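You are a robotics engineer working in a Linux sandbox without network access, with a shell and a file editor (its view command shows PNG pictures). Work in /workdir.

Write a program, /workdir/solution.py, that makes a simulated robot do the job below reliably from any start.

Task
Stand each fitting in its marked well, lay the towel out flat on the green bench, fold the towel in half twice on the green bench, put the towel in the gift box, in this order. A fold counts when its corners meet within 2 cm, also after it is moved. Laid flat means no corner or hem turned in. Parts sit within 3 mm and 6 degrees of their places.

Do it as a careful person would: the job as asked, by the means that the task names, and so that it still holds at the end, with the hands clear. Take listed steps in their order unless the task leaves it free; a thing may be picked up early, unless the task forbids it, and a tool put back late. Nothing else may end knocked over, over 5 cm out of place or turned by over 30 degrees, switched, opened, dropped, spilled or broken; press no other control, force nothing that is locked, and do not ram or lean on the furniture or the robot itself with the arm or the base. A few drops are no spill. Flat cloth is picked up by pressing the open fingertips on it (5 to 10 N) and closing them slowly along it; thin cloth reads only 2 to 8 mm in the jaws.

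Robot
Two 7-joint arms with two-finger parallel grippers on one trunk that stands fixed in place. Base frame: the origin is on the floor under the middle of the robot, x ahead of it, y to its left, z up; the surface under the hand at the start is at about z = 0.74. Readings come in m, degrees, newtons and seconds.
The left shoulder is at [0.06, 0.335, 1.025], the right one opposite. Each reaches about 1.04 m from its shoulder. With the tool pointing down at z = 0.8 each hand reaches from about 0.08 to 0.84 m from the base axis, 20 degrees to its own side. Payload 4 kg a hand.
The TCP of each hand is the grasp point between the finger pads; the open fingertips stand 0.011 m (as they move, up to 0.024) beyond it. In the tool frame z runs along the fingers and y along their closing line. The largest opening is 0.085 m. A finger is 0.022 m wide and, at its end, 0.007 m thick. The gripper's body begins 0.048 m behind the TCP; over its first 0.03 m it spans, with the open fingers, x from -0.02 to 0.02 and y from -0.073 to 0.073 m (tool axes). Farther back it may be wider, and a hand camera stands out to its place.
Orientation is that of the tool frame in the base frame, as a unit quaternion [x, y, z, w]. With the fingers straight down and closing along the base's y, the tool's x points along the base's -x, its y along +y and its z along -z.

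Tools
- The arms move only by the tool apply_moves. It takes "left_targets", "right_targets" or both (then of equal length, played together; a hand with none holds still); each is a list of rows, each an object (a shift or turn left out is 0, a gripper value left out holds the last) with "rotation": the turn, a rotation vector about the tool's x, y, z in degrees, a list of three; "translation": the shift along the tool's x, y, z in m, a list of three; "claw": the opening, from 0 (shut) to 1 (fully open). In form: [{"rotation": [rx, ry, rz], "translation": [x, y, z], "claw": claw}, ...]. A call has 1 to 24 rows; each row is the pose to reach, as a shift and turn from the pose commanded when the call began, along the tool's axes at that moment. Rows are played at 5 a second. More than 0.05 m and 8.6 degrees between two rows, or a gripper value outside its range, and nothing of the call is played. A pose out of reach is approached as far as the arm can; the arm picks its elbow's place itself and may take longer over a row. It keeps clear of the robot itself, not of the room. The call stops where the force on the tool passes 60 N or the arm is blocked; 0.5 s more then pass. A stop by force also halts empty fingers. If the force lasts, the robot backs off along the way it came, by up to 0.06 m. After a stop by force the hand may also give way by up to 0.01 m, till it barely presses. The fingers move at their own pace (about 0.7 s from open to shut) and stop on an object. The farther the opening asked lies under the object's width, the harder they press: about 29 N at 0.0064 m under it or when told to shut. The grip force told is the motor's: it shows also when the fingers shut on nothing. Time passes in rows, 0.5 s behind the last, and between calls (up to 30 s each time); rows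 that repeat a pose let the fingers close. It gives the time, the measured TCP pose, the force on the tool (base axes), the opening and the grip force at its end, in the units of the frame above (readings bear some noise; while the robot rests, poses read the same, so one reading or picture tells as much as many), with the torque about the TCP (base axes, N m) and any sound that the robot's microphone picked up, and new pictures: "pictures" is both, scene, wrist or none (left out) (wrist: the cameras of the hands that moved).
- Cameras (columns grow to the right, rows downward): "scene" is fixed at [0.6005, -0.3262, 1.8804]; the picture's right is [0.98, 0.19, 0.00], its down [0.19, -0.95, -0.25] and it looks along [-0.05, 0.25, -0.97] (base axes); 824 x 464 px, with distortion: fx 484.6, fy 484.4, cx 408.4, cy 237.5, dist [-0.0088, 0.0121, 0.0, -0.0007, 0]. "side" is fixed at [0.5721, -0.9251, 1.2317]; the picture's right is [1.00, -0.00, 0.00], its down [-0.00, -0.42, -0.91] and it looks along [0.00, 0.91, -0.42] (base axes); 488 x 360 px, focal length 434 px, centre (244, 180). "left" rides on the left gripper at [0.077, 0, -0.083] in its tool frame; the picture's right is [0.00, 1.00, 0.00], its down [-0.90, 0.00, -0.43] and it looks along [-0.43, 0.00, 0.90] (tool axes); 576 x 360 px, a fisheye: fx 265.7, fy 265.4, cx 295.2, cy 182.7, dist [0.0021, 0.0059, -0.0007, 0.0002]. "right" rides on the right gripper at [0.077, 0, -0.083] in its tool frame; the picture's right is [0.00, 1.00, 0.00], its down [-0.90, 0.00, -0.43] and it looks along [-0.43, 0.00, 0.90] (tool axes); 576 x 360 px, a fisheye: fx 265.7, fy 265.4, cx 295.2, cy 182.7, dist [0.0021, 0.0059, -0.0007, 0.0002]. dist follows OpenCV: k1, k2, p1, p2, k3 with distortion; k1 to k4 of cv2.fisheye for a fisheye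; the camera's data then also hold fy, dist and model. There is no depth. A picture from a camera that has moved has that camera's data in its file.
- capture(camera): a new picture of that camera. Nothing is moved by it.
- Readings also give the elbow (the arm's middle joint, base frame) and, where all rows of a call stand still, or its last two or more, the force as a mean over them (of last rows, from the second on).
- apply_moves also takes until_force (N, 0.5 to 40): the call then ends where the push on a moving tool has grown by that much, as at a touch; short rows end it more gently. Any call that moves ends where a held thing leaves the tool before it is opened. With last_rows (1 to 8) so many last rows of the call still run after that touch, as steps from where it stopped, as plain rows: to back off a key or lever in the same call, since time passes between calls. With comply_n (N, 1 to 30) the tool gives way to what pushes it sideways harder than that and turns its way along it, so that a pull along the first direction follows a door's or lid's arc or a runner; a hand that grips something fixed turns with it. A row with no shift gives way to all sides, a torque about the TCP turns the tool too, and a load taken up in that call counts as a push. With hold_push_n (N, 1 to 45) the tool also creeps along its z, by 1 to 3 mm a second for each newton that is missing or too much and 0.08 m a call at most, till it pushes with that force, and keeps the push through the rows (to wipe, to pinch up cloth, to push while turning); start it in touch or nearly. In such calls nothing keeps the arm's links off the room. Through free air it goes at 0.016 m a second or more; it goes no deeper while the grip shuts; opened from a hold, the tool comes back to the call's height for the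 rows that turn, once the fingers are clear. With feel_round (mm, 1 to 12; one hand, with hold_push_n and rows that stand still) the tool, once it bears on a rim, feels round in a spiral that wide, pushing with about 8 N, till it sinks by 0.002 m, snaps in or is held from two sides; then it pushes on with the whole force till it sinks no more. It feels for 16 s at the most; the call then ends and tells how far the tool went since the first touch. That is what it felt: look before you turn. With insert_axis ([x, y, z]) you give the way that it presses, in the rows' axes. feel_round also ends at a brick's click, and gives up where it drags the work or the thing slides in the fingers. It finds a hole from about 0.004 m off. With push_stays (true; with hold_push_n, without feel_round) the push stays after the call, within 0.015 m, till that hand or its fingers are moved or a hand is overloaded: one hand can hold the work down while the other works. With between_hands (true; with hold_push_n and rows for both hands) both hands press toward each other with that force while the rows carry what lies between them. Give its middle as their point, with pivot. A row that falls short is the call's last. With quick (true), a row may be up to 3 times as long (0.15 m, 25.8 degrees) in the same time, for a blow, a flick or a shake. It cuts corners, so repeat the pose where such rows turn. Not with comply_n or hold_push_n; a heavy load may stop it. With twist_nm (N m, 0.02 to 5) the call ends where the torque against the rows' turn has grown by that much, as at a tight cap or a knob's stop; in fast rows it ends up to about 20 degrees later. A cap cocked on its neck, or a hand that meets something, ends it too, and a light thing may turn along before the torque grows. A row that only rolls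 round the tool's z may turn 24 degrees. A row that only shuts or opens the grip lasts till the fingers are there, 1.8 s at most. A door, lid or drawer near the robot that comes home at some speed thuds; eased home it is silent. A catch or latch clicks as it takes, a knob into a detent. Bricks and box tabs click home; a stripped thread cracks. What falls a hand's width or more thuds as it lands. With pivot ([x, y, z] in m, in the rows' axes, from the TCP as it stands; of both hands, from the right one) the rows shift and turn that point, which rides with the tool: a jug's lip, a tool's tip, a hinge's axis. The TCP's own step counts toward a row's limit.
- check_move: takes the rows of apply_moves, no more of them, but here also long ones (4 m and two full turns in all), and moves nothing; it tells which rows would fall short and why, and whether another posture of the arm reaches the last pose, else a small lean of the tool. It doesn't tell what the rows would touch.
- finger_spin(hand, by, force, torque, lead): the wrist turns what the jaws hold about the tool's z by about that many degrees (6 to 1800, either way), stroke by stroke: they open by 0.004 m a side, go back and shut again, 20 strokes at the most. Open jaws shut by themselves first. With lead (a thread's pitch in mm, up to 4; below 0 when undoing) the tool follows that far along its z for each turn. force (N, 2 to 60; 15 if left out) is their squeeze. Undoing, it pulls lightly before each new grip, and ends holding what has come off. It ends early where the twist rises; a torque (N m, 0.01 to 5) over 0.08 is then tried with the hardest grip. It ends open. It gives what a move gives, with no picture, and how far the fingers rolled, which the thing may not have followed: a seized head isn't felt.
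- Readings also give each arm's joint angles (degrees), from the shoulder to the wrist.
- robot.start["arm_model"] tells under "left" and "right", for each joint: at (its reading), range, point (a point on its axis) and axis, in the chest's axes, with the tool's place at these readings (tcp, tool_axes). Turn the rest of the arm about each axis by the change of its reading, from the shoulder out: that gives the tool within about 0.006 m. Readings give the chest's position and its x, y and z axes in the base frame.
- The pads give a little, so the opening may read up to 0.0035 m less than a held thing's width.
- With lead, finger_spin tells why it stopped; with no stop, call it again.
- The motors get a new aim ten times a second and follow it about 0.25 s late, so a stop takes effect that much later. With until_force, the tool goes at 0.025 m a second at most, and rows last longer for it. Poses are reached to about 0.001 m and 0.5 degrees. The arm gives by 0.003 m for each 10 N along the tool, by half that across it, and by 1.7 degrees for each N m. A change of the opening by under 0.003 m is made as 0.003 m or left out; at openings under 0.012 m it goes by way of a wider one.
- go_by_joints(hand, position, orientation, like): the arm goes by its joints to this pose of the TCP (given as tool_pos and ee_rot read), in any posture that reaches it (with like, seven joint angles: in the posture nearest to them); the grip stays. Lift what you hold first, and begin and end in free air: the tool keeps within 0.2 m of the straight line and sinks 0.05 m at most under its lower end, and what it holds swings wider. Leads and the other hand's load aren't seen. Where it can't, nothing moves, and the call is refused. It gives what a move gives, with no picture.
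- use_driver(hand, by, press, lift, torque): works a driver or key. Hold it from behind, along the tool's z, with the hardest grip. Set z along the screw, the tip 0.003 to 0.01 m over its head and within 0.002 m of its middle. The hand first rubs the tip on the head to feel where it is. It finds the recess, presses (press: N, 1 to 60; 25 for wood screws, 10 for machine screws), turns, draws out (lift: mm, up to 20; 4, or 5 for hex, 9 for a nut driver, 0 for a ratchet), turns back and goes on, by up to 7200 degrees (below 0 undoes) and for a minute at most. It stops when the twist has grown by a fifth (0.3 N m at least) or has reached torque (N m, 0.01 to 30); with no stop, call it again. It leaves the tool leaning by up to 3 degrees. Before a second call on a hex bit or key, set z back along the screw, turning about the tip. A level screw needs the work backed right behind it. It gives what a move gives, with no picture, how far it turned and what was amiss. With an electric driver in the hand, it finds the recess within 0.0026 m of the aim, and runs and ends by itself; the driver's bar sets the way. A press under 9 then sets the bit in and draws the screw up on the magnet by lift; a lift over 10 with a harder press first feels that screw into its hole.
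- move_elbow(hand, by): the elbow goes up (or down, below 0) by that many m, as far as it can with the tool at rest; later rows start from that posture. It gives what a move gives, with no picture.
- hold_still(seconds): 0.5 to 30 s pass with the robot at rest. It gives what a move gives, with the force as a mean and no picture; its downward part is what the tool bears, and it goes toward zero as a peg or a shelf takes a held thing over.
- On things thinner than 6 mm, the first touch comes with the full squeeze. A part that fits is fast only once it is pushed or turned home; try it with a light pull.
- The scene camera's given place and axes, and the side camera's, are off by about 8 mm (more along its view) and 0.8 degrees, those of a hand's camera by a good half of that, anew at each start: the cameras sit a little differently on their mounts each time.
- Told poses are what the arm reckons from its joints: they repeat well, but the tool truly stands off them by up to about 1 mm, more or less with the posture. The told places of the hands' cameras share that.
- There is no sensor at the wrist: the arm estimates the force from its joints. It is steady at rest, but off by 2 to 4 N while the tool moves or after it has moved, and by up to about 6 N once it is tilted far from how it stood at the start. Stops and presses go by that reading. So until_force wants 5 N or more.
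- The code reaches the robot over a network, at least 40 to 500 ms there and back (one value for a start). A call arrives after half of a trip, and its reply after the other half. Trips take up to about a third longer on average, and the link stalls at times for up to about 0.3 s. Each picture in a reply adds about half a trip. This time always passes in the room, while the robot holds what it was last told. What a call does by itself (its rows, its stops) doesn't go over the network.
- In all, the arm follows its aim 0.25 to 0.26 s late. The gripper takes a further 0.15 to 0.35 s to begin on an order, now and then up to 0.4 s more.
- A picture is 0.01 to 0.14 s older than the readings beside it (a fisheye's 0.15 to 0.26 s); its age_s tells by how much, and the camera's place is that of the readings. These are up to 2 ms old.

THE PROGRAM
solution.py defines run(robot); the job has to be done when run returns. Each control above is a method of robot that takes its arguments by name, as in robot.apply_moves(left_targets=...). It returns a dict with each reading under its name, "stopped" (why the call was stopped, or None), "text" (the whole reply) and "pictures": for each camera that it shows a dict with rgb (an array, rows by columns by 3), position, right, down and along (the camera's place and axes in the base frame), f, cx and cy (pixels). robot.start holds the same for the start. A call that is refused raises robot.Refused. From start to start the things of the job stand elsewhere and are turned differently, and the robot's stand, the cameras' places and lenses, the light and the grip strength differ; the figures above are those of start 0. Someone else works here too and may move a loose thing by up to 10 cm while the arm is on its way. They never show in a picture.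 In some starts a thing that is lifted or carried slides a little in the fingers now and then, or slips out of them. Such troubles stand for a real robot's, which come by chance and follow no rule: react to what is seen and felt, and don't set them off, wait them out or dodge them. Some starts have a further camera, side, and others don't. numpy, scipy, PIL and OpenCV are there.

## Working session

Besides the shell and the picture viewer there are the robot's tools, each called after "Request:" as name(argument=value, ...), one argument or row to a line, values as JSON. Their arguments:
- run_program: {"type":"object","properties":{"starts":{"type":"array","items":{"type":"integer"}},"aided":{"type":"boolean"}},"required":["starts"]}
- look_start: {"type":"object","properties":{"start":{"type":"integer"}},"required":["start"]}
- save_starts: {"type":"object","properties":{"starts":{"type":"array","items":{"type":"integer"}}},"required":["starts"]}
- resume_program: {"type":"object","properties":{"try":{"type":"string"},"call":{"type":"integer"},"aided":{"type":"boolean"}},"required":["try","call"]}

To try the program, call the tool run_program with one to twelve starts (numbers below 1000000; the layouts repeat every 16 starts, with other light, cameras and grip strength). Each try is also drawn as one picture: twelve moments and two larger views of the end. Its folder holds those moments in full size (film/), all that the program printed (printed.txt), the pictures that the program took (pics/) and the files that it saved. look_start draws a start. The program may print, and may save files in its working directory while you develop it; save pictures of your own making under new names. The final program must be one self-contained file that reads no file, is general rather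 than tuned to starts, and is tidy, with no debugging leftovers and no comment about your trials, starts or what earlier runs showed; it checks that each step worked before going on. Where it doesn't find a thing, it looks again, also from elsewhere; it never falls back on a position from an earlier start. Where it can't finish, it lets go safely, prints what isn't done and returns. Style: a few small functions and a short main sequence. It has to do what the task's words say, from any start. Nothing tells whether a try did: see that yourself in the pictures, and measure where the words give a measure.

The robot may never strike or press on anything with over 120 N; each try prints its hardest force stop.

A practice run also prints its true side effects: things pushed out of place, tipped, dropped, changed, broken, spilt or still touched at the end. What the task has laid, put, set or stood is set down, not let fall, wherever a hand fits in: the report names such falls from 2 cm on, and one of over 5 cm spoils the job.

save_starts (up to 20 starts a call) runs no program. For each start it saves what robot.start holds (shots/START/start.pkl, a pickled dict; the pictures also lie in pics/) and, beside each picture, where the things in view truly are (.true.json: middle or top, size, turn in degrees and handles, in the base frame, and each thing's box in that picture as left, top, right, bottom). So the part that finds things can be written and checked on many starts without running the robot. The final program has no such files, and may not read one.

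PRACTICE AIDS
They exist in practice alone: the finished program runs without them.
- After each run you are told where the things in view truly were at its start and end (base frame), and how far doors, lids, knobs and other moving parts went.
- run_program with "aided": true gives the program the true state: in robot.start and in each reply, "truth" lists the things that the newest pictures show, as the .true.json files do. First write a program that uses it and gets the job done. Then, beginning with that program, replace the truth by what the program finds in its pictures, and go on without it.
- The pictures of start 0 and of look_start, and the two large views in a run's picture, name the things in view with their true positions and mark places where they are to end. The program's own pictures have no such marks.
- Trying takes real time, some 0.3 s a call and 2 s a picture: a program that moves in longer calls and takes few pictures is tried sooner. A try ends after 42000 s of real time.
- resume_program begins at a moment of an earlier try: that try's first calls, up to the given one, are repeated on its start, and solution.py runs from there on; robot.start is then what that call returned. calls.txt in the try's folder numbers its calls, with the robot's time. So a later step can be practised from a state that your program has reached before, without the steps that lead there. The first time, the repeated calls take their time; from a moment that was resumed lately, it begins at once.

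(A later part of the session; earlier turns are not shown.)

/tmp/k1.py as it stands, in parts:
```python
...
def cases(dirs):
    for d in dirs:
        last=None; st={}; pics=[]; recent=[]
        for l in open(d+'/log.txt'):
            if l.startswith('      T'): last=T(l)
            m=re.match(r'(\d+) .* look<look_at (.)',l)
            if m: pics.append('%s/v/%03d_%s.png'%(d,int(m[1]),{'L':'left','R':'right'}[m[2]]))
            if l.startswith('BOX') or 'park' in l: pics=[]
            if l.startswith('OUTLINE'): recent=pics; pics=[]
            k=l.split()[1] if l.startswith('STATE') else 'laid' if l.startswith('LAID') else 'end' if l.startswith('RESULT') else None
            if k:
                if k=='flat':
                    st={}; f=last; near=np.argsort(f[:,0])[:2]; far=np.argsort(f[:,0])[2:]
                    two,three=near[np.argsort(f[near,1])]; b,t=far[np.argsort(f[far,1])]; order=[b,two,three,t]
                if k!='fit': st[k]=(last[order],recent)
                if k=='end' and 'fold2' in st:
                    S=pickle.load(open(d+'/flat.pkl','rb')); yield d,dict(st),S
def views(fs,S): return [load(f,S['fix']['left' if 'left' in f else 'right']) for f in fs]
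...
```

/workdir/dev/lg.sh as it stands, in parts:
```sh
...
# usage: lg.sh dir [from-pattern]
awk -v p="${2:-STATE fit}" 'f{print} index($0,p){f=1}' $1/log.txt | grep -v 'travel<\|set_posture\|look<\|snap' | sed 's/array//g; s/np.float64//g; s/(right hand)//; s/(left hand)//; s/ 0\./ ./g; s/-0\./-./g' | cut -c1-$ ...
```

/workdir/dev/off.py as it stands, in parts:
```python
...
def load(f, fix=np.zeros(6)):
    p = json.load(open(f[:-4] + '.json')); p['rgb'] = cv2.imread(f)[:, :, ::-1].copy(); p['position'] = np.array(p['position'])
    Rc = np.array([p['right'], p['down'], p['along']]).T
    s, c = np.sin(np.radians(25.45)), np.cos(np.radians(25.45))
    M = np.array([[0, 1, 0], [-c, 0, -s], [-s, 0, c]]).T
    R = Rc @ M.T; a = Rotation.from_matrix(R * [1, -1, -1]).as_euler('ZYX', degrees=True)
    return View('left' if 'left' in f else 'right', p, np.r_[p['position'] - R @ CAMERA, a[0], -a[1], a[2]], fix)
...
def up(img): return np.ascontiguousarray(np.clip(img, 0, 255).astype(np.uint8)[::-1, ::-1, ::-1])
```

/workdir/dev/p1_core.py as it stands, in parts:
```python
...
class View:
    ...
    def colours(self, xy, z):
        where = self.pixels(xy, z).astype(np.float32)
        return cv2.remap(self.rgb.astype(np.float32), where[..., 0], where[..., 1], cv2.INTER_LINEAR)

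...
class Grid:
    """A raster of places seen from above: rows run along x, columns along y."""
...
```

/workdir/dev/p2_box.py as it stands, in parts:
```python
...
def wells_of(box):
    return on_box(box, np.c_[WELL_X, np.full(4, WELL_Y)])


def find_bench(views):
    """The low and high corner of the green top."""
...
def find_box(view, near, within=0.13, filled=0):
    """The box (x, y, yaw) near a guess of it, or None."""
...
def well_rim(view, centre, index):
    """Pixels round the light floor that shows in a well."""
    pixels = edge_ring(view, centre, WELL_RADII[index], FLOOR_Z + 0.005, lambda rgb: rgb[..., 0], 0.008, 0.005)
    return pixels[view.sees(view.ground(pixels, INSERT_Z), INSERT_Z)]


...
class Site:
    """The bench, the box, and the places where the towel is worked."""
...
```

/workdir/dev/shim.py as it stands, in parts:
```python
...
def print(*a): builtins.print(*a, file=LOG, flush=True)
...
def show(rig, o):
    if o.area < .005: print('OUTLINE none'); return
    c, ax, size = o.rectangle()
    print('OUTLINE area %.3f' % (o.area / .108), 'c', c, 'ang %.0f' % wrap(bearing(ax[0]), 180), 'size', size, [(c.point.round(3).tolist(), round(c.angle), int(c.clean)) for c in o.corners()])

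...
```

View /tmp/a.png

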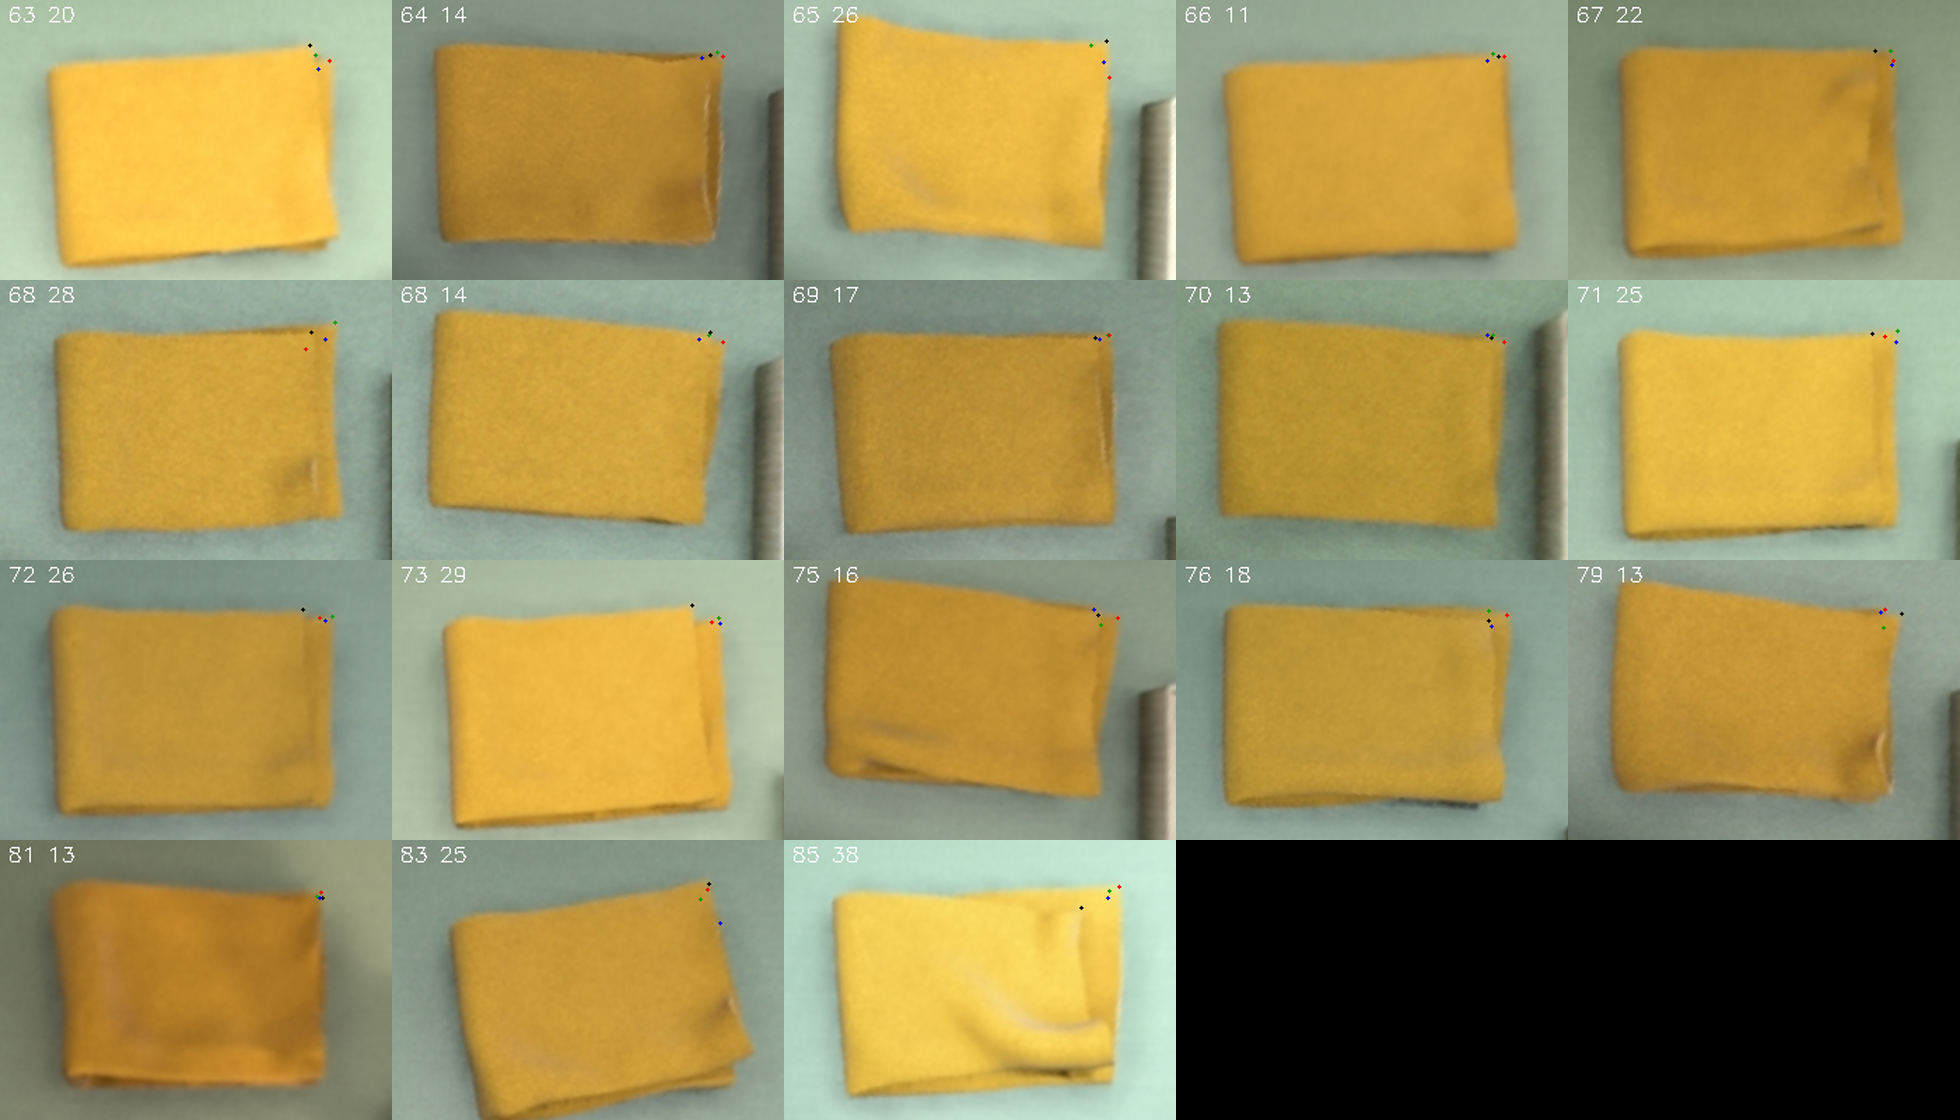

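```bash
cd /workdir; cat > /tmp/k3.py <<'E'
import sys,re,numpy as np,os
def T(l): return np.array([float(x) for x in re.findall(r'-?\d*\.\d+|-?\d+\.',l.split(']]')[0])]).reshape(4,3)
rows=[]
for d in sys.argv[1:]:
    last=None; on=False
    for l in open(d+'/log.txt'):
        if l.startswith('      T'):
            last=T(l)
            if on and rec: rec[-1][1]=last
        elif l.startswith('STATE flat'): on=True; rec=[]; f=last
        elif l.startswith('STATE fold1') and on:
            on=False; g=last
            near=np.argsort(f[:,0])[:2]; far=np.argsort(f[:,0])[2:]
            two,three=near[np.argsort(f[near,1])]; b,t=far[np.argsort(f[far,1])]
            P=[r for r in rec if 'pinch<scoop' in r[0]]; C=[r for r in rec if 'carry<fold_over' in r[0]]; F=[r for r in rec if 'fold_over<' in r[0]]
            def hand(r,h):
                m=re.search(r' %s (\S+) (\S+) (\S+) h(\S+) t(\S+) r(\S+) w(\S+) F(\S+)'%h,r[0]); return np.array([float(x) for x in m.groups()[:7]]),m[8]
            for h,top,bot,sg in (('R',two,b,-1),('L',three,t,1)):
                p0=hand([r for r in P if ' %s '%h in r[0] and '!' in r[0]][-1],h)[0]; p1,F1=hand(P[-2],h); p2=hand(P[-1],h)[0]; p3=hand(C[-1],h)[0]
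                s=P[-1][1]; c=C[-1][1]
                rows.append((h,p2[6],'%s %s w%3.1f/%3.1f t%3.0f Fz%3s z0 %2.0f | edge-hand %3.0f | scoop corner d(%3.0f,%3.0f) z%2.0f | set: c-hand(%3.0f,%3.0f) z%2.0f bot d(%3.0f,%3.0f)| final c-hand x%3.0f in%3.0f z%2.0f | hand-bot0 %3.0f | bot d(%3.0f,%3.0f) over %3.0f out %3.0f'%(
                  d[-11:-8]+d[-3:],h,p2[6],p3[6],p0[4],F1.split(',')[-1],(p0[2]-.74)*1e3,(f[top,0]-p0[0])*1e3,(s-f)[top,0]*1e3,-sg*(s-f)[top,1]*1e3,(s[top,2]-.74)*1e3,
                  (c[top,0]-p3[0])*1e3,sg*(c[top,1]-p3[1])*1e3,(c[top,2]-.74)*1e3,*((c-f)[bot,:2]*1e3),(g[top,0]-p3[0])*1e3,(sg*(f[top,1]-p0[1])-sg*(g[top,1]-p3[1]))*1e3,(g[top,2]-.74)*1e3,(p3[0]-f[bot,0])*1e3,*((g-f)[bot,:2]*1e3),(g[top,0]-g[bot,0])*1e3,sg*(g[top,1]-g[bot,1])*1e3)))
        elif on and re.match(r'\d+ ',l): rec.append([l,last])
for r in sorted(rows): print(r[2])
E
python3 /tmp/k3.py runs/021_* runs/022_* runs/028_*
```

```text
022t68 L w2.8/2.4 t-20 Fz  6 z0 27 | edge-hand -12 | scoop corner d( 15, 19) z21 | set: c-hand(-20, 36) z42 bot d( -2,  0)| final c-hand x -0 in  5 z18 | hand-bot0 -46 | bot d(-16,  3) over -30 out -15
028t75 L w3.2/2.9 t 10 Fz  9 z0 26 | edge-hand -13 | scoop corner d( 35, 17) z46 | set: c-hand(  1, 27) z54 bot d( -4,  1)| final c-hand x 37 in -2 z10 | hand-bot0 -39 | bot d( -4,  2) over   2 out -13
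022t65 L w3.9/3.7 t-20 Fz  4 z0 27 | edge-hand  -3 | scoop corner d(  9, 11) z 8 | set: c-hand( 27, 51) z23 bot d( -8, -4)| final c-hand x 31 in  6 z 9 | hand-bot0 -55 | bot d( -6, -4) over -18 out -13
028t79 L w4.0/3.6 t  0 Fz  7 z0 25 | edge-hand  -8 | scoop corner d( 22, 19) z29 | set: c-hand(  7, 34) z41 bot d(  4, -1)| final c-hand x 59 in 19 z 9 | hand-bot0 -47 | bot d(  5, -1) over   7 out -25
028t85 L w4.0/4.0 t 10 Fz  8 z0 25 | edge-hand -14 | scoop corner d(  8, 17) z 5 | set: c-hand(-17, 35) z15 bot d( -4,  1)| final c-hand x 45 in  1 z11 | hand-bot0 -42 | bot d( -5,  1) over   8 out -12
021t52 L w4.3/4.3 t -0 Fz  7 z0 24 | edge-hand -14 | scoop corner d(  7, 15) z10 | set: c-hand(-20, 38) z16 bot d( -4,  0)| final c-hand x 44 in  0 z12 | hand-bot0 -44 | bot d( -4,  0) over   4 out  -9
022t66 L w4.3/4.3 t 10 Fz  5 z0 26 | edge-hand -14 | scoop corner d(  9, 15) z 8 | set: c-hand(-21, 31) z14 bot d( -4,  1)| final c-hand x 43 in -1 z16 | hand-bot0 -44 | bot d( -4,  1) over   3 out  -7
022t69 L w4.4/4.0 t-20 Fz  7 z0 27 | edge-hand -10 | scoop corner d(  6, 16) z 8 | set: c-hand(-18, 41) z16 bot d( -5,  1)| final c-hand x 51 in 11 z18 | hand-bot0 -46 | bot d( -4, -3) over   9 out -12
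022t70 L w4.4/4.4 t  0 Fz  8 z0 25 | edge-hand -10 | scoop corner d(  8, 15) z23 | set: c-hand(-20, 34) z27 bot d(  2, -2)| final c-hand x 50 in 10 z10 | hand-bot0 -47 | bot d(  2, -6) over   1 out -11
022t71 L w4.4/4.4 t  0 Fz  7 z0 27 | edge-hand -15 | scoop corner d( 10, 17) z 3 | set: c-hand( -9, 48) z20 bot d(  2,  1)| final c-hand x 51 in  4 z14 | hand-bot0 -44 | bot d(  2,  1) over   5 out  -8
022t72 L w4.4/4.4 t 10 Fz  8 z0 26 | edge-hand -15 | scoop corner d(  8, 21) z 6 | set: c-hand(-21, 31) z15 bot d(  0,  0)| final c-hand x 46 in  2 z13 | hand-bot0 -45 | bot d(  0,  0) over   1 out  -9
022t73 L w4.4/4.4 t -0 Fz  8 z0 25 | edge-hand -13 | scoop corner d(  7, 18) z11 | set: c-hand(-21, 35) z17 bot d(  0, -1)| final c-hand x 47 in  2 z11 | hand-bot0 -50 | bot d(  0, -1) over  -3 out  -7
028t76 L w4.4/4.4 t -0 Fz  7 z0 25 | edge-hand -14 | scoop corner d(  9, 13) z11 | set: c-hand(-15, 40) z19 bot d( -4,  2)| final c-hand x 44 in  2 z16 | hand-bot0 -39 | bot d( -5,  1) over  10 out  -8
022t63 L w4.5/4.5 t  0 Fz  9 z0 25 | edge-hand -16 | scoop corner d(  8, 17) z 5 | set: c-hand(-22, 38) z15 bot d( -1,  0)| final c-hand x 41 in -2 z15 | hand-bot0 -45 | bot d( -1,  0) over  -3 out  -1
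021t57 L w4.8/4.8 t  0 Fz  8 z0 25 | edge-hand -13 | scoop corner d( 10, 17) z32 | set: c-hand(-19, 35) z42 bot d( -4,  1)| final c-hand x 50 in  1 z 8 | hand-bot0 -50 | bot d( -4,  1) over   4 out -13
021t61 L w4.9/4.9 t  0 Fz  8 z0 24 | edge-hand -11 | scoop corner d(  6, 15) z 8 | set: c-hand(-17, 37) z15 bot d(  1, -1)| final c-hand x 48 in  2 z13 | hand-bot0 -46 | bot d(  1, -1) over   1 out -13
022t67 L w5.3/5.3 t 10 Fz  9 z0 26 | edge-hand -16 | scoop corner d( 10, 14) z 7 | set: c-hand(-15, 38) z16 bot d(  1,  0)| final c-hand x 47 in  0 z15 | hand-bot0 -45 | bot d(  1,  0) over   1 out  -9
028t83 L w5.5/5.3 t 10 Fz  6 z0 26 | edge-hand -12 | scoop corner d( 12, 11) z21 | set: c-hand(-14, 40) z23 bot d( -1,  3)| final c-hand x 47 in  6 z11 | hand-bot0 -41 | bot d( -1,  3) over   7 out -14
021t60 L w5.6/5.6 t  0 Fz  4 z0 26 | edge-hand -15 | scoop corner d(  7, 18) z 6 | set: c-hand(-15, 45) z19 bot d( -1,  2)| final c-hand x 50 in  2 z 9 | hand-bot0 -45 | bot d( -1,  2) over   6 out -10
021t62 L w5.6/5.6 t -0 Fz  6 z0 24 | edge-hand -13 | scoop corner d( 12,  9) z13 | set: c-hand(-12, 45) z19 bot d( -4,  0)| final c-hand x 47 in  5 z15 | hand-bot0 -46 | bot d( -4,  0) over   5 out -11
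021t53 L w5.9/5.9 t  0 Fz  8 z0 24 | edge-hand -14 | scoop corner d(  6, 22) z 8 | set: c-hand(-24, 31) z14 bot d( -2,  0)| final c-hand x 54 in 13 z15 | hand-bot0 -44 | bot d(  0, -6) over  10 out -18
021t55 L w6.0/5.6 t  0 Fz  6 z0 26 | edge-hand -14 | scoop corner d(  7, 20) z 7 | set: c-hand(-19, 36) z15 bot d( -3,  0)| final c-hand x 47 in  5 z14 | hand-bot0 -44 | bot d( -3,  0) over   6 out -15
028t81 L w6.4/6.4 t -0 Fz  6 z0 24 | edge-hand -12 | scoop corner d(  9, 15) z 5 | set: c-hand(-15, 40) z15 bot d( -2,  0)| final c-hand x 48 in  6 z16 | hand-bot0 -45 | bot d( -2,  0) over   5 out -10
022t64 L w6.7/4.3 t 10 Fz  6 z0 26 | edge-hand -12 | scoop corner d( 21, 20) z32 | set: c-hand(-14, 29) z29 bot d( -5,  2)| final c-hand x 52 in  2 z 9 | hand-bot0 -48 | bot d( -5,  2) over   9 out -11
022t68 L w6.8/6.4 t -0 Fz  7 z0 24 | edge-hand  -7 | scoop corner d(  5, 17) z 4 | set: c-hand(-17, 42) z14 bot d( -4,  2)| final c-hand x 48 in  4 z19 | hand-bot0 -53 | bot d( -4,  2) over  -1 out  -5
028t75 R w2.9/2.9 t -0 Fz  8 z0 25 | edge-hand -12 | scoop corner d( 15, 10) z12 | set: c-hand( 15, 47) z21 bot d(  2,  0)| final c-hand x 19 in  3 z 9 | hand-bot0 -29 | bot d(  3,  0) over -13 out   3
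021t53 R w3.6/3.1 t  0 Fz  6 z0 25 | edge-hand -12 | scoop corner d(  4, 16) z 4 | set: c-hand(-20, 40) z14 bot d(  3,  2)| final c-hand x 42 in -3 z12 | hand-bot0 -45 | bot d(  3, -2) over  -6 out  11
028t79 R w3.6/3.6 t  0 Fz  8 z0 24 | edge-hand -15 | scoop corner d( 24,  9) z33 | set: c-hand( 22, 34) z26 bot d(  6,  0)| final c-hand x 27 in  1 z12 | hand-bot0 -33 | bot d(  7,  1) over -13 out  -1
022t65 R w3.7/3.7 t-10 Fz 10 z0 25 | edge-hand -12 | scoop corner d(  7, 20) z27 | set: c-hand(-22, 22) z30 bot d( -3, -3)| final c-hand x 37 in -2 z15 | hand-bot0 -31 | bot d( -3, -3) over   9 out -15
028t83 R w4.1/4.1 t -0 Fz 10 z0 27 | edge-hand -13 | scoop corner d(  7, 20) z 3 | set: c-hand(  2, 48) z14 bot d( 10, -3)| final c-hand x 56 in  9 z14 | hand-bot0 -33 | bot d(  8, -4) over  15 out -16
021t62 R w4.3/4.0 t-10 Fz  6 z0 26 | edge-hand -12 | scoop corner d(  7, 17) z 4 | set: c-hand(-20, 32) z14 bot d(  4,  1)| final c-hand x 42 in  3 z19 | hand-bot0 -44 | bot d(  4,  1) over  -6 out   5
022t66 R w4.3/4.3 t  0 Fz  7 z0 24 | edge-hand -10 | scoop corner d( 11,  7) z18 | set: c-hand(-10, 46) z23 bot d(  8,  0)| final c-hand x 44 in  4 z12 | hand-bot0 -35 | bot d(  8,  0) over   1 out  -0
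022t67 R w4.3/4.0 t -0 Fz  7 z0 26 | edge-hand -11 | scoop corner d( 18,  7) z21 | set: c-hand( -6, 47) z27 bot d(  3, -4)| final c-hand x 43 in  7 z12 | hand-bot0 -33 | bot d(  3, -4) over   7 out  -4
022t68 R w4.4/4.4 t  0 Fz  6 z0 24 | edge-hand -10 | scoop corner d(  8, 12) z15 | set: c-hand(-11, 45) z25 bot d(  3,  1)| final c-hand x 48 in  8 z14 | hand-bot0 -35 | bot d(  4,  3) over   9 out   1
022t70 R w4.4/4.4 t -0 Fz  7 z0 24 | edge-hand -12 | scoop corner d( 10, 22) z30 | set: c-hand( 12, 37) z47 bot d(  4, -1)| final c-hand x 39 in -0 z 8 | hand-bot0 -35 | bot d(  6, -4) over  -2 out   2
022t72 R w4.4/4.4 t  0 Fz  7 z0 26 | edge-hand -11 | scoop corner d( 20,  4) z19 | set: c-hand( -0, 50) z27 bot d( 13,  2)| final c-hand x 47 in  5 z13 | hand-bot0 -34 | bot d( 14,  1) over  -1 out   2
022t73 R w4.4/4.4 t-10 Fz  7 z0 26 | edge-hand -12 | scoop corner d( 24,  4) z20 | set: c-hand( -1, 46) z28 bot d( 10,  2)| final c-hand x 49 in  7 z12 | hand-bot0 -37 | bot d( 10,  2) over   2 out  -3
028t76 R w4.4/4.4 t-10 Fz  6 z0 25 | edge-hand -11 | scoop corner d( 16,  7) z21 | set: c-hand(-11, 41) z25 bot d(  0, -1)| final c-hand x 43 in  5 z15 | hand-bot0 -35 | bot d(  0, -2) over   8 out  -4
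022t63 R w4.5/4.0 t-10 Fz  7 z0 25 | edge-hand -10 | scoop corner d( 24,  7) z20 | set: c-hand(  0, 43) z25 bot d(  4, -1)| final c-hand x 49 in 11 z13 | hand-bot0 -39 | bot d(  4, -2) over   6 out  -4
021t57 R w4.8/4.8 t -0 Fz  8 z0 24 | edge-hand -14 | scoop corner d(  6, 11) z 8 | set: c-hand(-17, 46) z16 bot d(  6, -1)| final c-hand x 40 in  1 z10 | hand-bot0 -40 | bot d(  6, -1) over  -6 out   9
022t71 R w4.8/4.4 t-20 Fz  9 z0 27 | edge-hand -13 | scoop corner d( 20,  7) z18 | set: c-hand( -7, 39) z19 bot d(  7,  0)| final c-hand x 47 in  8 z13 | hand-bot0 -35 | bot d(  7, -1) over   5 out  -3
021t61 R w4.9/4.9 t  0 Fz  8 z0 25 | edge-hand -15 | scoop corner d(  8,  9) z11 | set: c-hand(-16, 51) z18 bot d(  3, -1)| final c-hand x 36 in -3 z15 | hand-bot0 -45 | bot d(  1, -1) over -10 out  11
028t85 R w5.0/5.0 t  0 Fz  6 z0 24 | edge-hand -11 | scoop corner d( 20,  7) z20 | set: c-hand( -2, 48) z26 bot d(  3,  1)| final c-hand x 40 in  6 z12 | hand-bot0 -34 | bot d(  3,  0) over   3 out  -3
021t52 R w5.5/5.3 t -0 Fz  9 z0 25 | edge-hand -11 | scoop corner d( 18, 18) z24 | set: c-hand(  6, 37) z41 bot d(  2,  1)| final c-hand x 32 in  5 z13 | hand-bot0 -44 | bot d(  3,  1) over -15 out   6
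021t55 R w5.6/5.6 t-20 Fz  6 z0 27 | edge-hand -13 | scoop corner d( 18,  6) z19 | set: c-hand( -4, 43) z25 bot d(  4, -2)| final c-hand x 39 in  4 z14 | hand-bot0 -43 | bot d(  4, -2) over  -8 out   7
021t60 R w6.0/6.0 t-10 Fz  7 z0 26 | edge-hand  -9 | scoop corner d( 12,  9) z15 | set: c-hand( -9, 44) z21 bot d(  2,  0)| final c-hand x 42 in  7 z19 | hand-bot0 -50 | bot d(  2,  0) over -10 out  -2
022t64 R w6.1/6.1 t  0 Fz  6 z0 24 | edge-hand -10 | scoop corner d(  4, 14) z 3 | set: c-hand(-20, 42) z15 bot d( 10,  2)| final c-hand x 43 in  3 z21 | hand-bot0 -34 | bot d( 10,  3) over  -1 out   7
028t81 R w6.1/6.1 t-10 Fz  6 z0 26 | edge-hand -12 | scoop corner d( 16,  8) z21 | set: c-hand( -8, 44) z26 bot d(  7,  1)| final c-hand x 40 in  6 z14 | hand-bot0 -34 | bot d(  7,  1) over  -1 out  -6
022t69 R w6.7/6.1 t -0 Fz  6 z0 24 | edge-hand -13 | scoop corner d(  8, 20) z17 | set: c-hand(-19, 30) z14 bot d(  5,  1)| final c-hand x 44 in -4 z12 | hand-bot0 -35 | bot d(  7, -3) over   2 out   3
022t68 R w6.8/6.4 t  0 Fz  6 z0 24 | edge-hand -16 | scoop corner d(  9,  8) z16 | set: c-hand(-22, 44) z23 bot d(  6,  0)| final c-hand x 40 in  1 z13 | hand-bot0 -32 | bot d(  7,  0) over   1 out   3
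```

```bash
cd /workdir; cat > /tmp/k4.py <<'E'
exec(open('/tmp/k1.py').read())
# strip of outlines per run with true corners and chosen grasps
rows=[]
for d in sys.argv[1:]:
    S=pickle.load(open(d+'/fit.pkl','rb')); last=None; pics=[]; ims=[]; on=False; pend=None
    def flush():
        global pend
        if pend is None: return
        fs,c,marks,txt=pend; v=views(fs[:1],S)[0]; mid=Site(S['bench'],S['box']).middle
        g=Grid(mid-(0.24,0.3),mid+(0.24,0.3),0.0022); im=up(v.colours(g.xy,0.745)).copy()
        def px(p): i=(np.array(p[:2])-g.low)/g.cell; return int(im.shape[1]-1-i[1]),int(im.shape[0]-1-i[0])
        for k,p in enumerate(c): cv2.putText(im,str(k),(px(p)[0]-4,px(p)[1]+4),0,.45,(255,0,0),1)
        for p in marks: cv2.circle(im,px(p),8,(0,0,255),1)
        cv2.putText(im,d[-2:]+' '+txt,(3,13),0,.45,(0,0,0)); ims.append(im[:218,:272]); pend=None
    for l in open(d+'/log.txt'):
        if l.startswith('STATE fit'): on=True
        if l.startswith('STATE flat'): break
        if l.startswith('      T'):
            last=T(l)
        if not on: continue
        m=re.match(r'(\d+) .* look<look_at (.)',l)
        if m: pics.append('%s/v/%03d_%s.png'%(d,int(m[1]),{'L':'left','R':'right'}[m[2]]))
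        if l.startswith('OUTLINE area'): flush(); pend=[pics,last,[],l.split()[2][:4]]; pics=[]
        if pend:
            if l.startswith('EDGE'): pend[3]+=' E'+l.split()[1][0]
            if l.startswith('TIP'): pend[2].append([float(x) for x in re.findall(r'-?\d+\.\d*',l)[:2]]); pend[3]+=' tip'
            if l.startswith('CORNER'): pend[2].append([float(x) for x in re.findall(r'-?\d+\.\d*',l)[:2]]); pend[3]+=' c'
            if l.startswith('SPAN'): pend[3]+=' %.0f'%(100*float(l.split()[1]))
    flush(); rows+=ims[1:]
while len(rows)%7: rows.append(rows[0]*0)
cv2.imwrite('/tmp/a.png',np.vstack([np.hstack(rows[i:i+7]) for i in range(0,len(rows),7)]))
E
python3 /tmp/k4.py runs/028_start{74,79,80,81,84}
```

```text
(no output)
```

View /tmp/a.png

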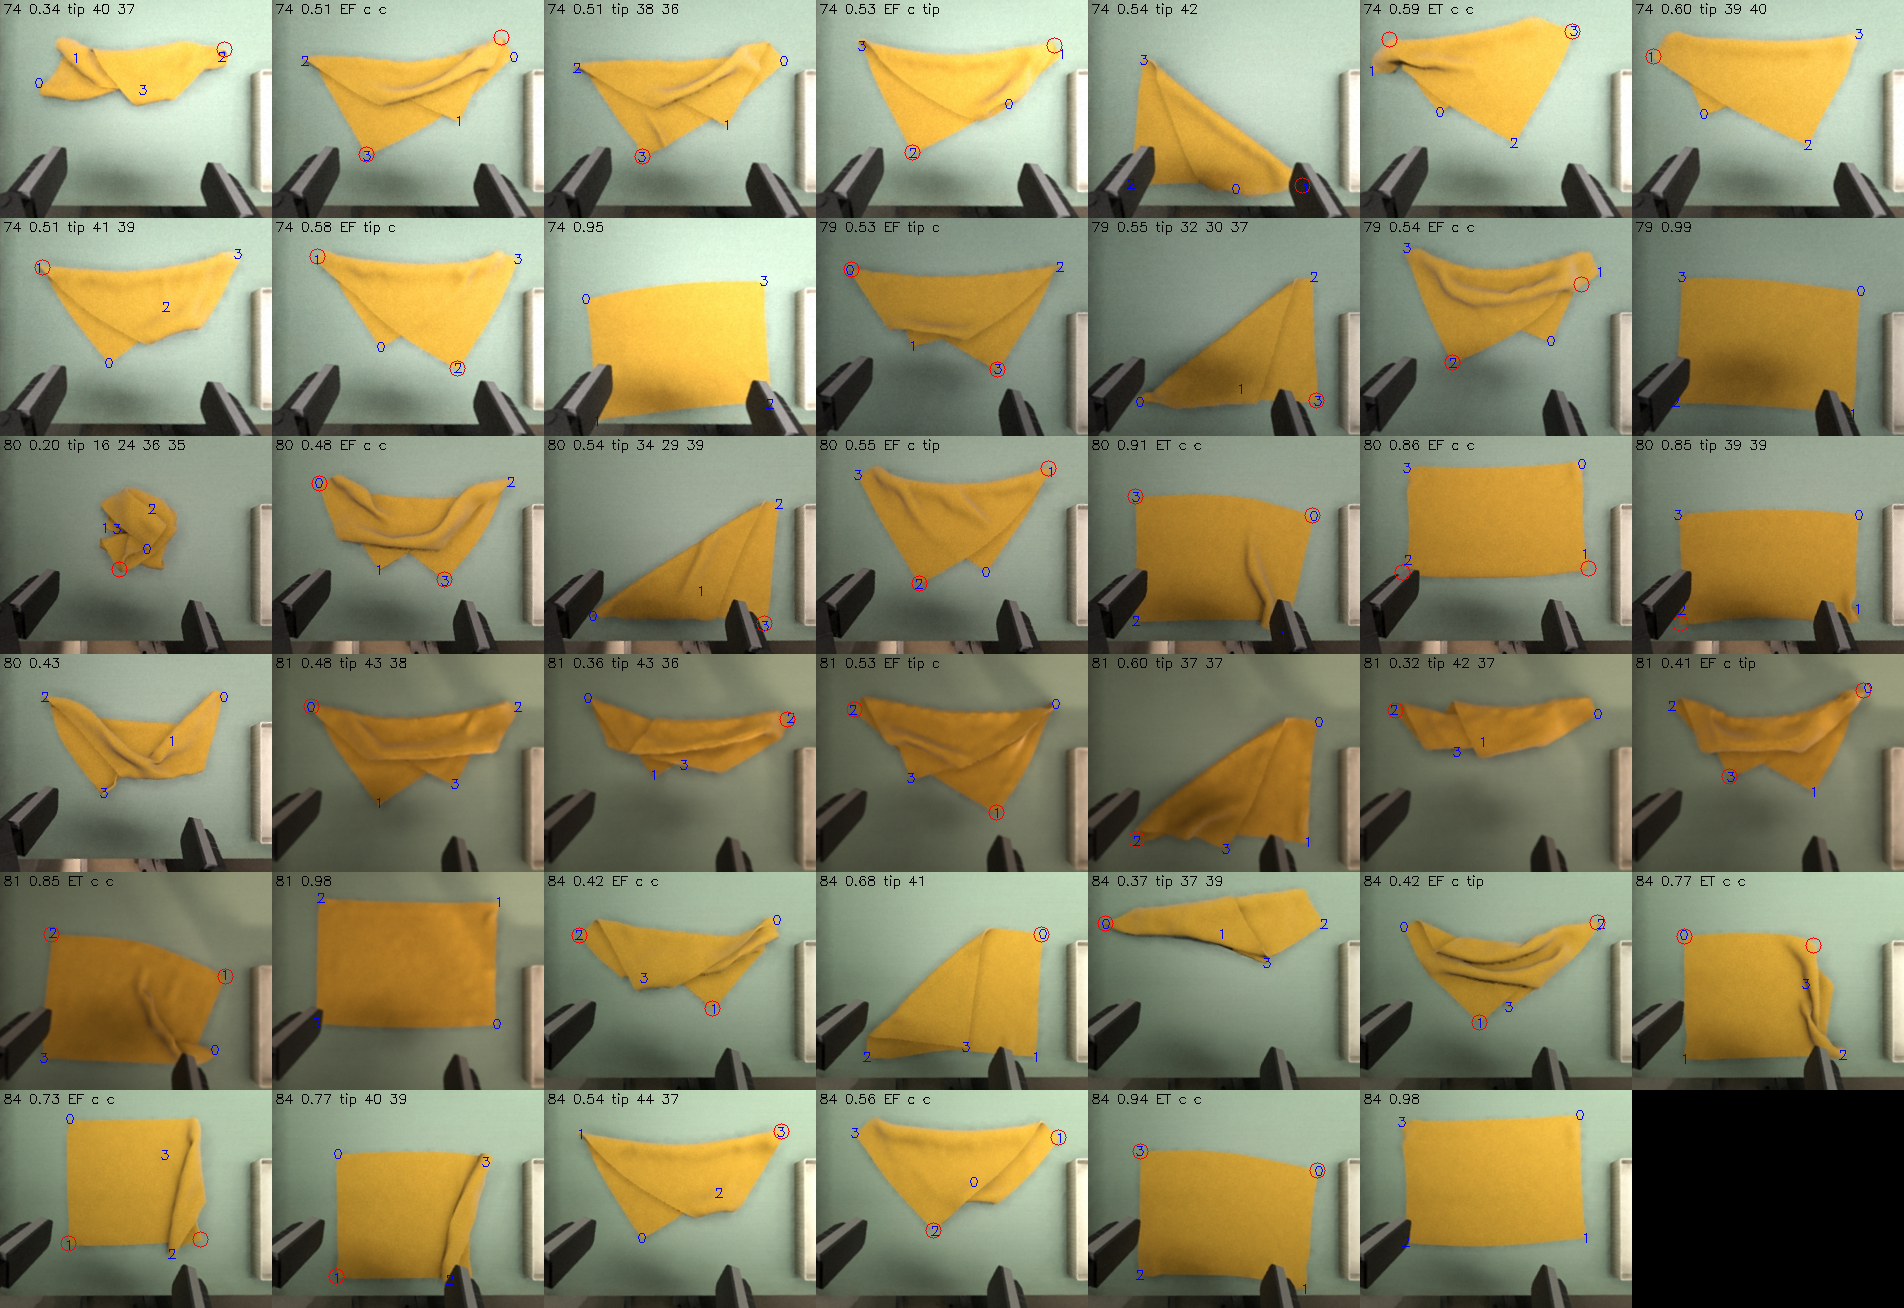

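```bash
cd /workdir; for s in 79 81; do awk '/^EDGE/{n++} n==1' runs/028_start$s/log.txt | head -32 | cut -c1-170; done
```

```text
EDGE False 0.3893004793834591
TIP [0.6155 0.4615]
215 413s(8) travel<pinch L 0.5952 0.4270 0.8704 h59 t30 r0 w70.5 F-1,1,0  
216 415s(4) pinch<pinch_tip L 0.5963 0.4275 0.7949 h59 t30 r-0 w70.5 F-1,2,1  
217 417s(6) pinch<pinch_tip L 0.5952 0.4274 0.7595 h59 t30 r0 w70.5 F-0,1,2 !10 (left hand): the force on the tool changed by as much as  
218 422s(31) pinch<pinch_tip L 0.5911 0.4255 0.7664 h59 t30 r-0 w8.1 F-3,4,10  
      T [[.613 .459 .751] [.447 .327 .75] [.621 .004 .758] [.396 .139 .744]] 0.53 0.773
219 423s(7) pinch<pinch_tip L 0.5916 0.4218 0.7693 h59 t30 r-0 w8.1 F-1,1,-0  
      T [[.614 .456 .754] [.447 .327 .75] [.621 .004 .758] [.396 .139 .744]] 0.53 0.775
CORNER right Corner(point=array([0.3962, 0.1399]), edges=array([[ 0.8503, -0.5264],
       [ 0.4823,  0.876 ]]), angle=np.float64(92.92385151238443), clean=np.True_)
220 427s(27) travel<pinch R 0.4284 0.1499 0.8719 h-29 t-20 r0 w33.5 F-1,0,-1  
      T [[.614 .456 .755] [.447 .327 .75] [.621 .004 .758] [.396 .139 .744]] 0.53 0.776
221 428s(13) pinch<pinch_corner R 0.4283 0.1489 0.7966 h-29 t-20 r-0 w33.5 F-0,1,-1  
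222 431s(17) pinch<pinch_corner R 0.4290 0.1503 0.7686 h-29 t-20 r-0 w33.5 F-1,-0,2 !8 (right hand): the force on the tool changed by as much as  
      T [[.614 .456 .755] [.447 .327 .75] [.621 .004 .758] [.396 .139 .745]] 0.53 0.776
223 434s(34) pinch<pinch_corner R 0.4356 0.1630 0.7683 h-29 t-20 r0 w7.2 F-2,-2,8  
      T [[.614 .456 .755] [.444 .322 .75] [.605 -.002 .756] [.406 .16 .743]] 0.51 0.777
224 435s(12) pinch<pinch_corner R 0.4345 0.1630 0.7716 h-29 t-20 r-0 w7.2 F-0,-0,1  
      T [[.614 .456 .755] [.444 .322 .75] [.604 -.003 .756] [.405 .161 .743]] 0.51 0.777
225 437s(22) make_room<carry L 0.5917 0.4223 0.7705 h59 t30 r-0 w8.1 F-1,1,0  
      T [[.614 .456 .755] [.444 .322 .751] [.604 -.003 .756] [.405 .161 .743]] 0.51 0.777
226 442s(61) carry<lay L 0.6986 0.3972 1.0626 h91 t0 r-10 w7.5 F0,2,1 R 0.6940 0.0767 1.0585 h4 t26 r15 w4.8 F-0,0,-2  
      T [[.706 .425 1.031] [.668 .209 .958] [.72 .043 .819] [.705 .081 1.011]] 0.21 1.074
227 443s(14) carry<lay L 0.6985 0.3973 1.0625 h91 t0 r-10 w7.5 F0,2,1 R 0.6939 0.0767 1.0586 h4 t26 r15 w4.8 F-0,0,-2  
      T [[.705 .425 1.031] [.661 .209 .961] [.72 .042 .819] [.705 .081 1.011]] 0.21 1.074
228 449s(93) carry<lay L 0.3400 0.3981 0.7751 h92 t0 r-0 w7.5 F0,0,1 R 0.3395 0.0811 0.7755 h4 t-0 r-0 w4.8 F-2,0,-0  
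      T [[.341 .426 .743] [.353 .209 .742] [.596 .042 .743] [.329 .063 .743]] 0.54 0.787
229 0s(4) snap<lay_between  PIC
230 0s(4) snap<lay_between  PIC
231 451s(20) release<spread_by_edge L 0.3402 0.3981 0.7752 h92 t0 r-0 w39.6 F0,1,1  
      T [[.326 .428 .743] [.353 .207 .742] [.596 .042 .743] [.329 .063 .743]] 0.55 0.771
EDGE False 0.38616489095297457
TIP [0.6081 0.4039]
352 684s(6) travel<pinch L 0.6065 0.3678 0.8713 h87 t20 r0 w70.1 F1,-0,1  
353 685s(2) pinch<pinch_tip L 0.6054 0.3670 0.7966 h86 t20 r-0 w70.1 F-0,-0,1  
354 688s(9) pinch<pinch_tip L 0.6066 0.3672 0.7617 h87 t20 r0 w70.4 F-0,-1,3 !10 (left hand): the force on the tool changed by as much as  
355 692s(26) pinch<pinch_tip L 0.6065 0.3630 0.7687 h87 t20 r-0 w7.2 F-2,1,8  
      T [[.602 -.047 .749] [.377 .11 .743] [.613 .406 .75] [.473 .292 .743]] 0.54 0.78
356 693s(5) pinch<pinch_tip L 0.6051 0.3622 0.7711 h86 t20 r-0 w6.7 F0,-2,1  
      T [[.602 -.047 .749] [.377 .11 .743] [.612 .405 .752] [.473 .292 .743]] 0.54 0.78
CORNER right Corner(point=array([0.38  , 0.0922]), edges=array([[ 0.8387, -0.5446],
       [ 0.5203,  0.854 ]]), angle=np.float64(91.64569196348276), clean=np.True_)
357 696s(21) travel<pinch R 0.4099 0.1032 0.8728 h-31 t-10 r-0 w34.4 F1,-2,1  
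      T [[.602 -.047 .749] [.377 .11 .743] [.612 .404 .753] [.473 .292 .743]] 0.54 0.781
358 698s(9) pinch<pinch_corner R 0.4104 0.1027 0.7978 h-31 t-10 r-0 w34.4 F-1,-0,-1  
359 700s(15) pinch<pinch_corner R 0.4101 0.1030 0.7672 h-31 t-10 r0 w34.4 F-1,0,3 !9 (right hand): the force on the tool changed by as much as  
      T [[.602 -.047 .749] [.378 .111 .743] [.612 .404 .753] [.473 .292 .743]] 0.53 0.781
360 704s(30) pinch<pinch_corner R 0.4175 0.1162 0.7680 h-31 t-10 r0 w5.1 F-1,-1,6  
      T [[.574 -.065 .748] [.388 .127 .743] [.612 .404 .753] [.472 .29 .743]] 0.53 0.781
361 705s(14) pinch<pinch_corner R 0.4173 0.1160 0.7724 h-32 t-10 r-0 w4.5 F1,-1,-1  
      T [[.573 -.065 .748] [.388 .127 .747] [.612 .404 .753] [.472 .29 .743]] 0.53 0.781
362 707s(19) make_room<carry L 0.6054 0.3617 0.7715 h86 t20 r-0 w6.7 F-0,-1,1  
363 713s(61) carry<lay L 0.6986 0.3489 1.0628 h124 t-5 r-8 w6.7 F-0,-1,0 R 0.6918 0.0280 1.0591 h6 t27 r12 w4.0 F-1,-0,-1  
      T [[.735 -.015 .845] [.684 .027 1.021] [.689 .38 1.031] [.647 .203 1.002]] 0.24 1.072
364 714s(7) carry<lay L 0.6987 0.3489 1.0629 h124 t-5 r-8 w6.7 F0,-1,-0 R 0.6919 0.0280 1.0593 h6 t27 r12 w4.0 F-1,-0,-1  
      T [[.736 -.015 .845] [.684 .027 1.021] [.689 .38 1.031] [.646 .203 1.002]] 0.24 1.072
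365 720s(57) carry<lay L 0.3428 0.3490 0.7752 h124 t0 r-1 w6.7 F-0,0,1 R 0.3422 0.0331 0.7767 h6 t0 r0 w4.0 F-0,-2,0  
      T [[.581 -.019 .743] [.318 .025 .746] [.329 .381 .746] [.302 .188 .743]] 0.58 0.784
366 721s(8) carry<lay L 0.3410 0.3484 0.7740 h124 t0 r-1 w6.7 F1,1,0 R 0.3400 0.0327 0.7757 h6 t0 r0 w4.0 F-1,-1,-1  
      T [[.58 -.019 .743] [.316 .024 .745] [.327 .38 .745] [.3 .187 .743]] 0.58 0.783
367 0s(2) snap<lay_between  PIC
368 0s(2) snap<lay_between  PIC
      T [[.58 -.019 .743] [.317 .024 .745] [.327 .38 .745] [.3 .187 .743]] 0.58 0.783
```

```bash
cd /workdir; grep -n -B6 -A4 'left a hand' runs/028_start{80,82}/log.txt | cut -c17-200 | head -60; grep -l quick dev/*.py
```

```text
/log.txt-207-      T [[.692 .049 1.055] [.605 -.015 1.193] [.655 -.051 1.351] [.677 .051 1.141]] 0.12 1.431
/log.txt-208-152 319s(24) take_lowest<spread_heap L 0.6892 0.0499 1.0786 h-58 t75 r0 w3.1 F-2,-2,1  
/log.txt-209-      T [[.692 .047 1.056] [.604 -.011 1.193] [.654 -.05 1.351] [.682 .059 1.143]] 0.12 1.431
/log.txt-210-SPAN 0.31669622842719686 w 3.1
/log.txt-211-153 322s(24) carry<hand_over L 0.6710 0.1232 1.1824 h-53 t66 r0 w3.1 F0,-1,1 R 0.6692 -0.1013 1.3093 h63 t65 r0 w0.0 F-2,-2,-2 !10 (right hand): the held thing left the to
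/log.txt-212-      T [[.672 .123 1.16] [.745 .131 .997] [.695 .209 .797] [.517 .18 .931]] 0.2 1.217
/log.txt:213:MISHAP the towel left a hand
/log.txt-214-154 0s(4) snap<lay_flat  PIC
/log.txt-215-      T [[.671 .122 1.16] [.716 .102 .986] [.668 -.141 .868] [.716 .117 .892]] 0.19 1.218
/log.txt-216-155 0s(5) snap<lay_flat  PIC
/log.txt-217-      T [[.672 .123 1.16] [.725 .1 .987] [.621 .147 .782] [.678 .222 .904]] 0.12 1.217

/log.txt-321-213 448s(49) pinch<pinch_corner R 0.4101 0.1049 0.7675 h-23 t0 r0 w4.3 F-2,-4,6  
/log.txt-322-      T [[.558 .38 .747] [.494 .31 .759] [.584 -.052 .761] [.387 .09 .744]] 0.56 0.774
/log.txt-323-214 450s(26) pinch<pinch_corner R 0.4098 0.1047 0.7714 h-23 t-0 r-0 w2.0 F0,-0,-1  
/log.txt-324-      T [[.558 .38 .747] [.494 .31 .759] [.583 -.052 .761] [.383 .093 .744]] 0.56 0.774
/log.txt-325-215 455s(70) carry<lay L 0.6739 0.3525 1.0595 h-11 t31 r5 w7.6 F-1,-1,-1 R 0.6490 0.0321 1.0582 h4 t36 r15 w0.0 F-1,0,-1 !22 (right hand): the held thing left the tool; th
/log.txt-326-      T [[.669 .355 1.031] [.742 .43 .796] [.7 .193 .743] [.645 .235 .743]] 0.21 1.046
/log.txt:327:MISHAP the towel left a hand
/log.txt-328-216 0s(5) snap<lay_flat  PIC
/log.txt-329-      T [[.669 .355 1.031] [.78 .316 .802] [.7 .193 .743] [.645 .234 .744]] 0.2 1.045
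/log.txt-330-217 0s(5) snap<lay_flat  PIC
/log.txt-331-      T [[.669 .355 1.031] [.769 .415 .801] [.7 .193 .743] [.645 .234 .743]] 0.2 1.045

/log.txt-687-      T [[.632 -.06 1.369] [.602 -.002 1.258] [.641 -.068 .993] [.601 -.028 1.047]] 0.1 1.428
/log.txt-688-404 829s(72) take_lowest<spread_heap R 0.6185 -0.0702 1.0094 h71 t75 r-0 w3.2 F-1,-2,0  
/log.txt-689-      T [[.632 -.06 1.37] [.598 -.006 1.256] [.66 -.043 .997] [.593 -.017 1.047]] 0.11 1.428
/log.txt-690-SPAN 0.38175828964025993 w 3.2
/log.txt-691-405 831s(40) carry<spread_heap L 0.6005 0.0079 1.3772 h-31 t54 r-0 w2.4 F-1,-2,2 R 0.6184 -0.1129 1.0412 h52 t54 r0 w0.4 F-1,-0,-1 !8 (right hand): the held thing left the
/log.txt-692-      T [[.633 -.008 1.341] [.61 .046 1.236] [.636 -.019 .967] [.619 .034 1.026]] 0.11 1.405
/log.txt:693:MISHAP the towel left a hand
/log.txt-694-406 0s(5) snap<lay_flat  PIC
/log.txt-695-      T [[.633 -.008 1.341] [.596 .045 1.233] [.639 -.032 .967] [.598 .015 1.022]] 0.11 1.404
/log.txt-696-407 0s(9) snap<lay_flat  PIC
/log.txt-697-      T [[.633 -.007 1.341] [.603 .047 1.235] [.634 -.017 .967] [.611 .02 1.024]] 0.1 1.404
```

```bash
cd /workdir; cat > /tmp/c1.py <<'E'
exec(open('/workdir/dev/off.py').read())
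import re
def calib_sets(d):
    pics=[]
    for l in open(d+'/log.txt'):
        m=re.match(r'(\d+) .* look<(look_at|survey) (.)',l)
        if m: pics.append('%s/v/%03d_%s.png'%(d,int(m[1]),{'L':'left','R':'right'}[m[3]]))
        if l.startswith('KNOWN'): break
    return pics
if __name__=='__main__':
  d=sys.argv[1]; fs=calib_sets(d); vs=[load(f) for f in fs]
  bench=find_bench(vs[:2]); print(bench)
  spot=bench[0]+(0.25,0.25)*(bench[1]-bench[0]); box=find_box(vs[2],np.r_[spot,0],0.2); print(box)
  ims=[]
  for f,v in list(zip(fs,vs))[3:8]:
    seen=find_box(v,box,0.03); print(f,seen)
    im=v.rgb[...,::-1].copy(); im=cv2.resize(im,None,fx=2,fy=2)
    if seen is not None:
        for i,c in enumerate(wells_of(seen)):
            for p in well_rim(v,c,i): cv2.circle(im,(int(p[0]*2+.5),int(p[1]*2+.5)),1,(0,0,255),-1)
    ims.append(im[40:640,260:900])
  ims.append(ims[0]*0); cv2.imwrite('/tmp/a.png',np.vstack([np.hstack(ims[:3]),np.hstack(ims[3:])]))
E
python3 /tmp/c1.py runs/028_start78
```

```text
[[ 0.318 -0.452]
 [ 0.954  0.5  ]]
[ 0.498 -0.191  0.   ]
runs/028_start78/v/009_left.png [ 0.495 -0.188  0.   ]
runs/028_start78/v/014_left.png [ 0.497 -0.19   0.   ]
runs/028_start78/v/021_right.png [ 0.499 -0.196  0.   ]
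runs/028_start78/v/026_right.png [ 0.499 -0.19   0.   ]
runs/028_start78/v/031_right.png [ 0.493 -0.188  0.   ]
```

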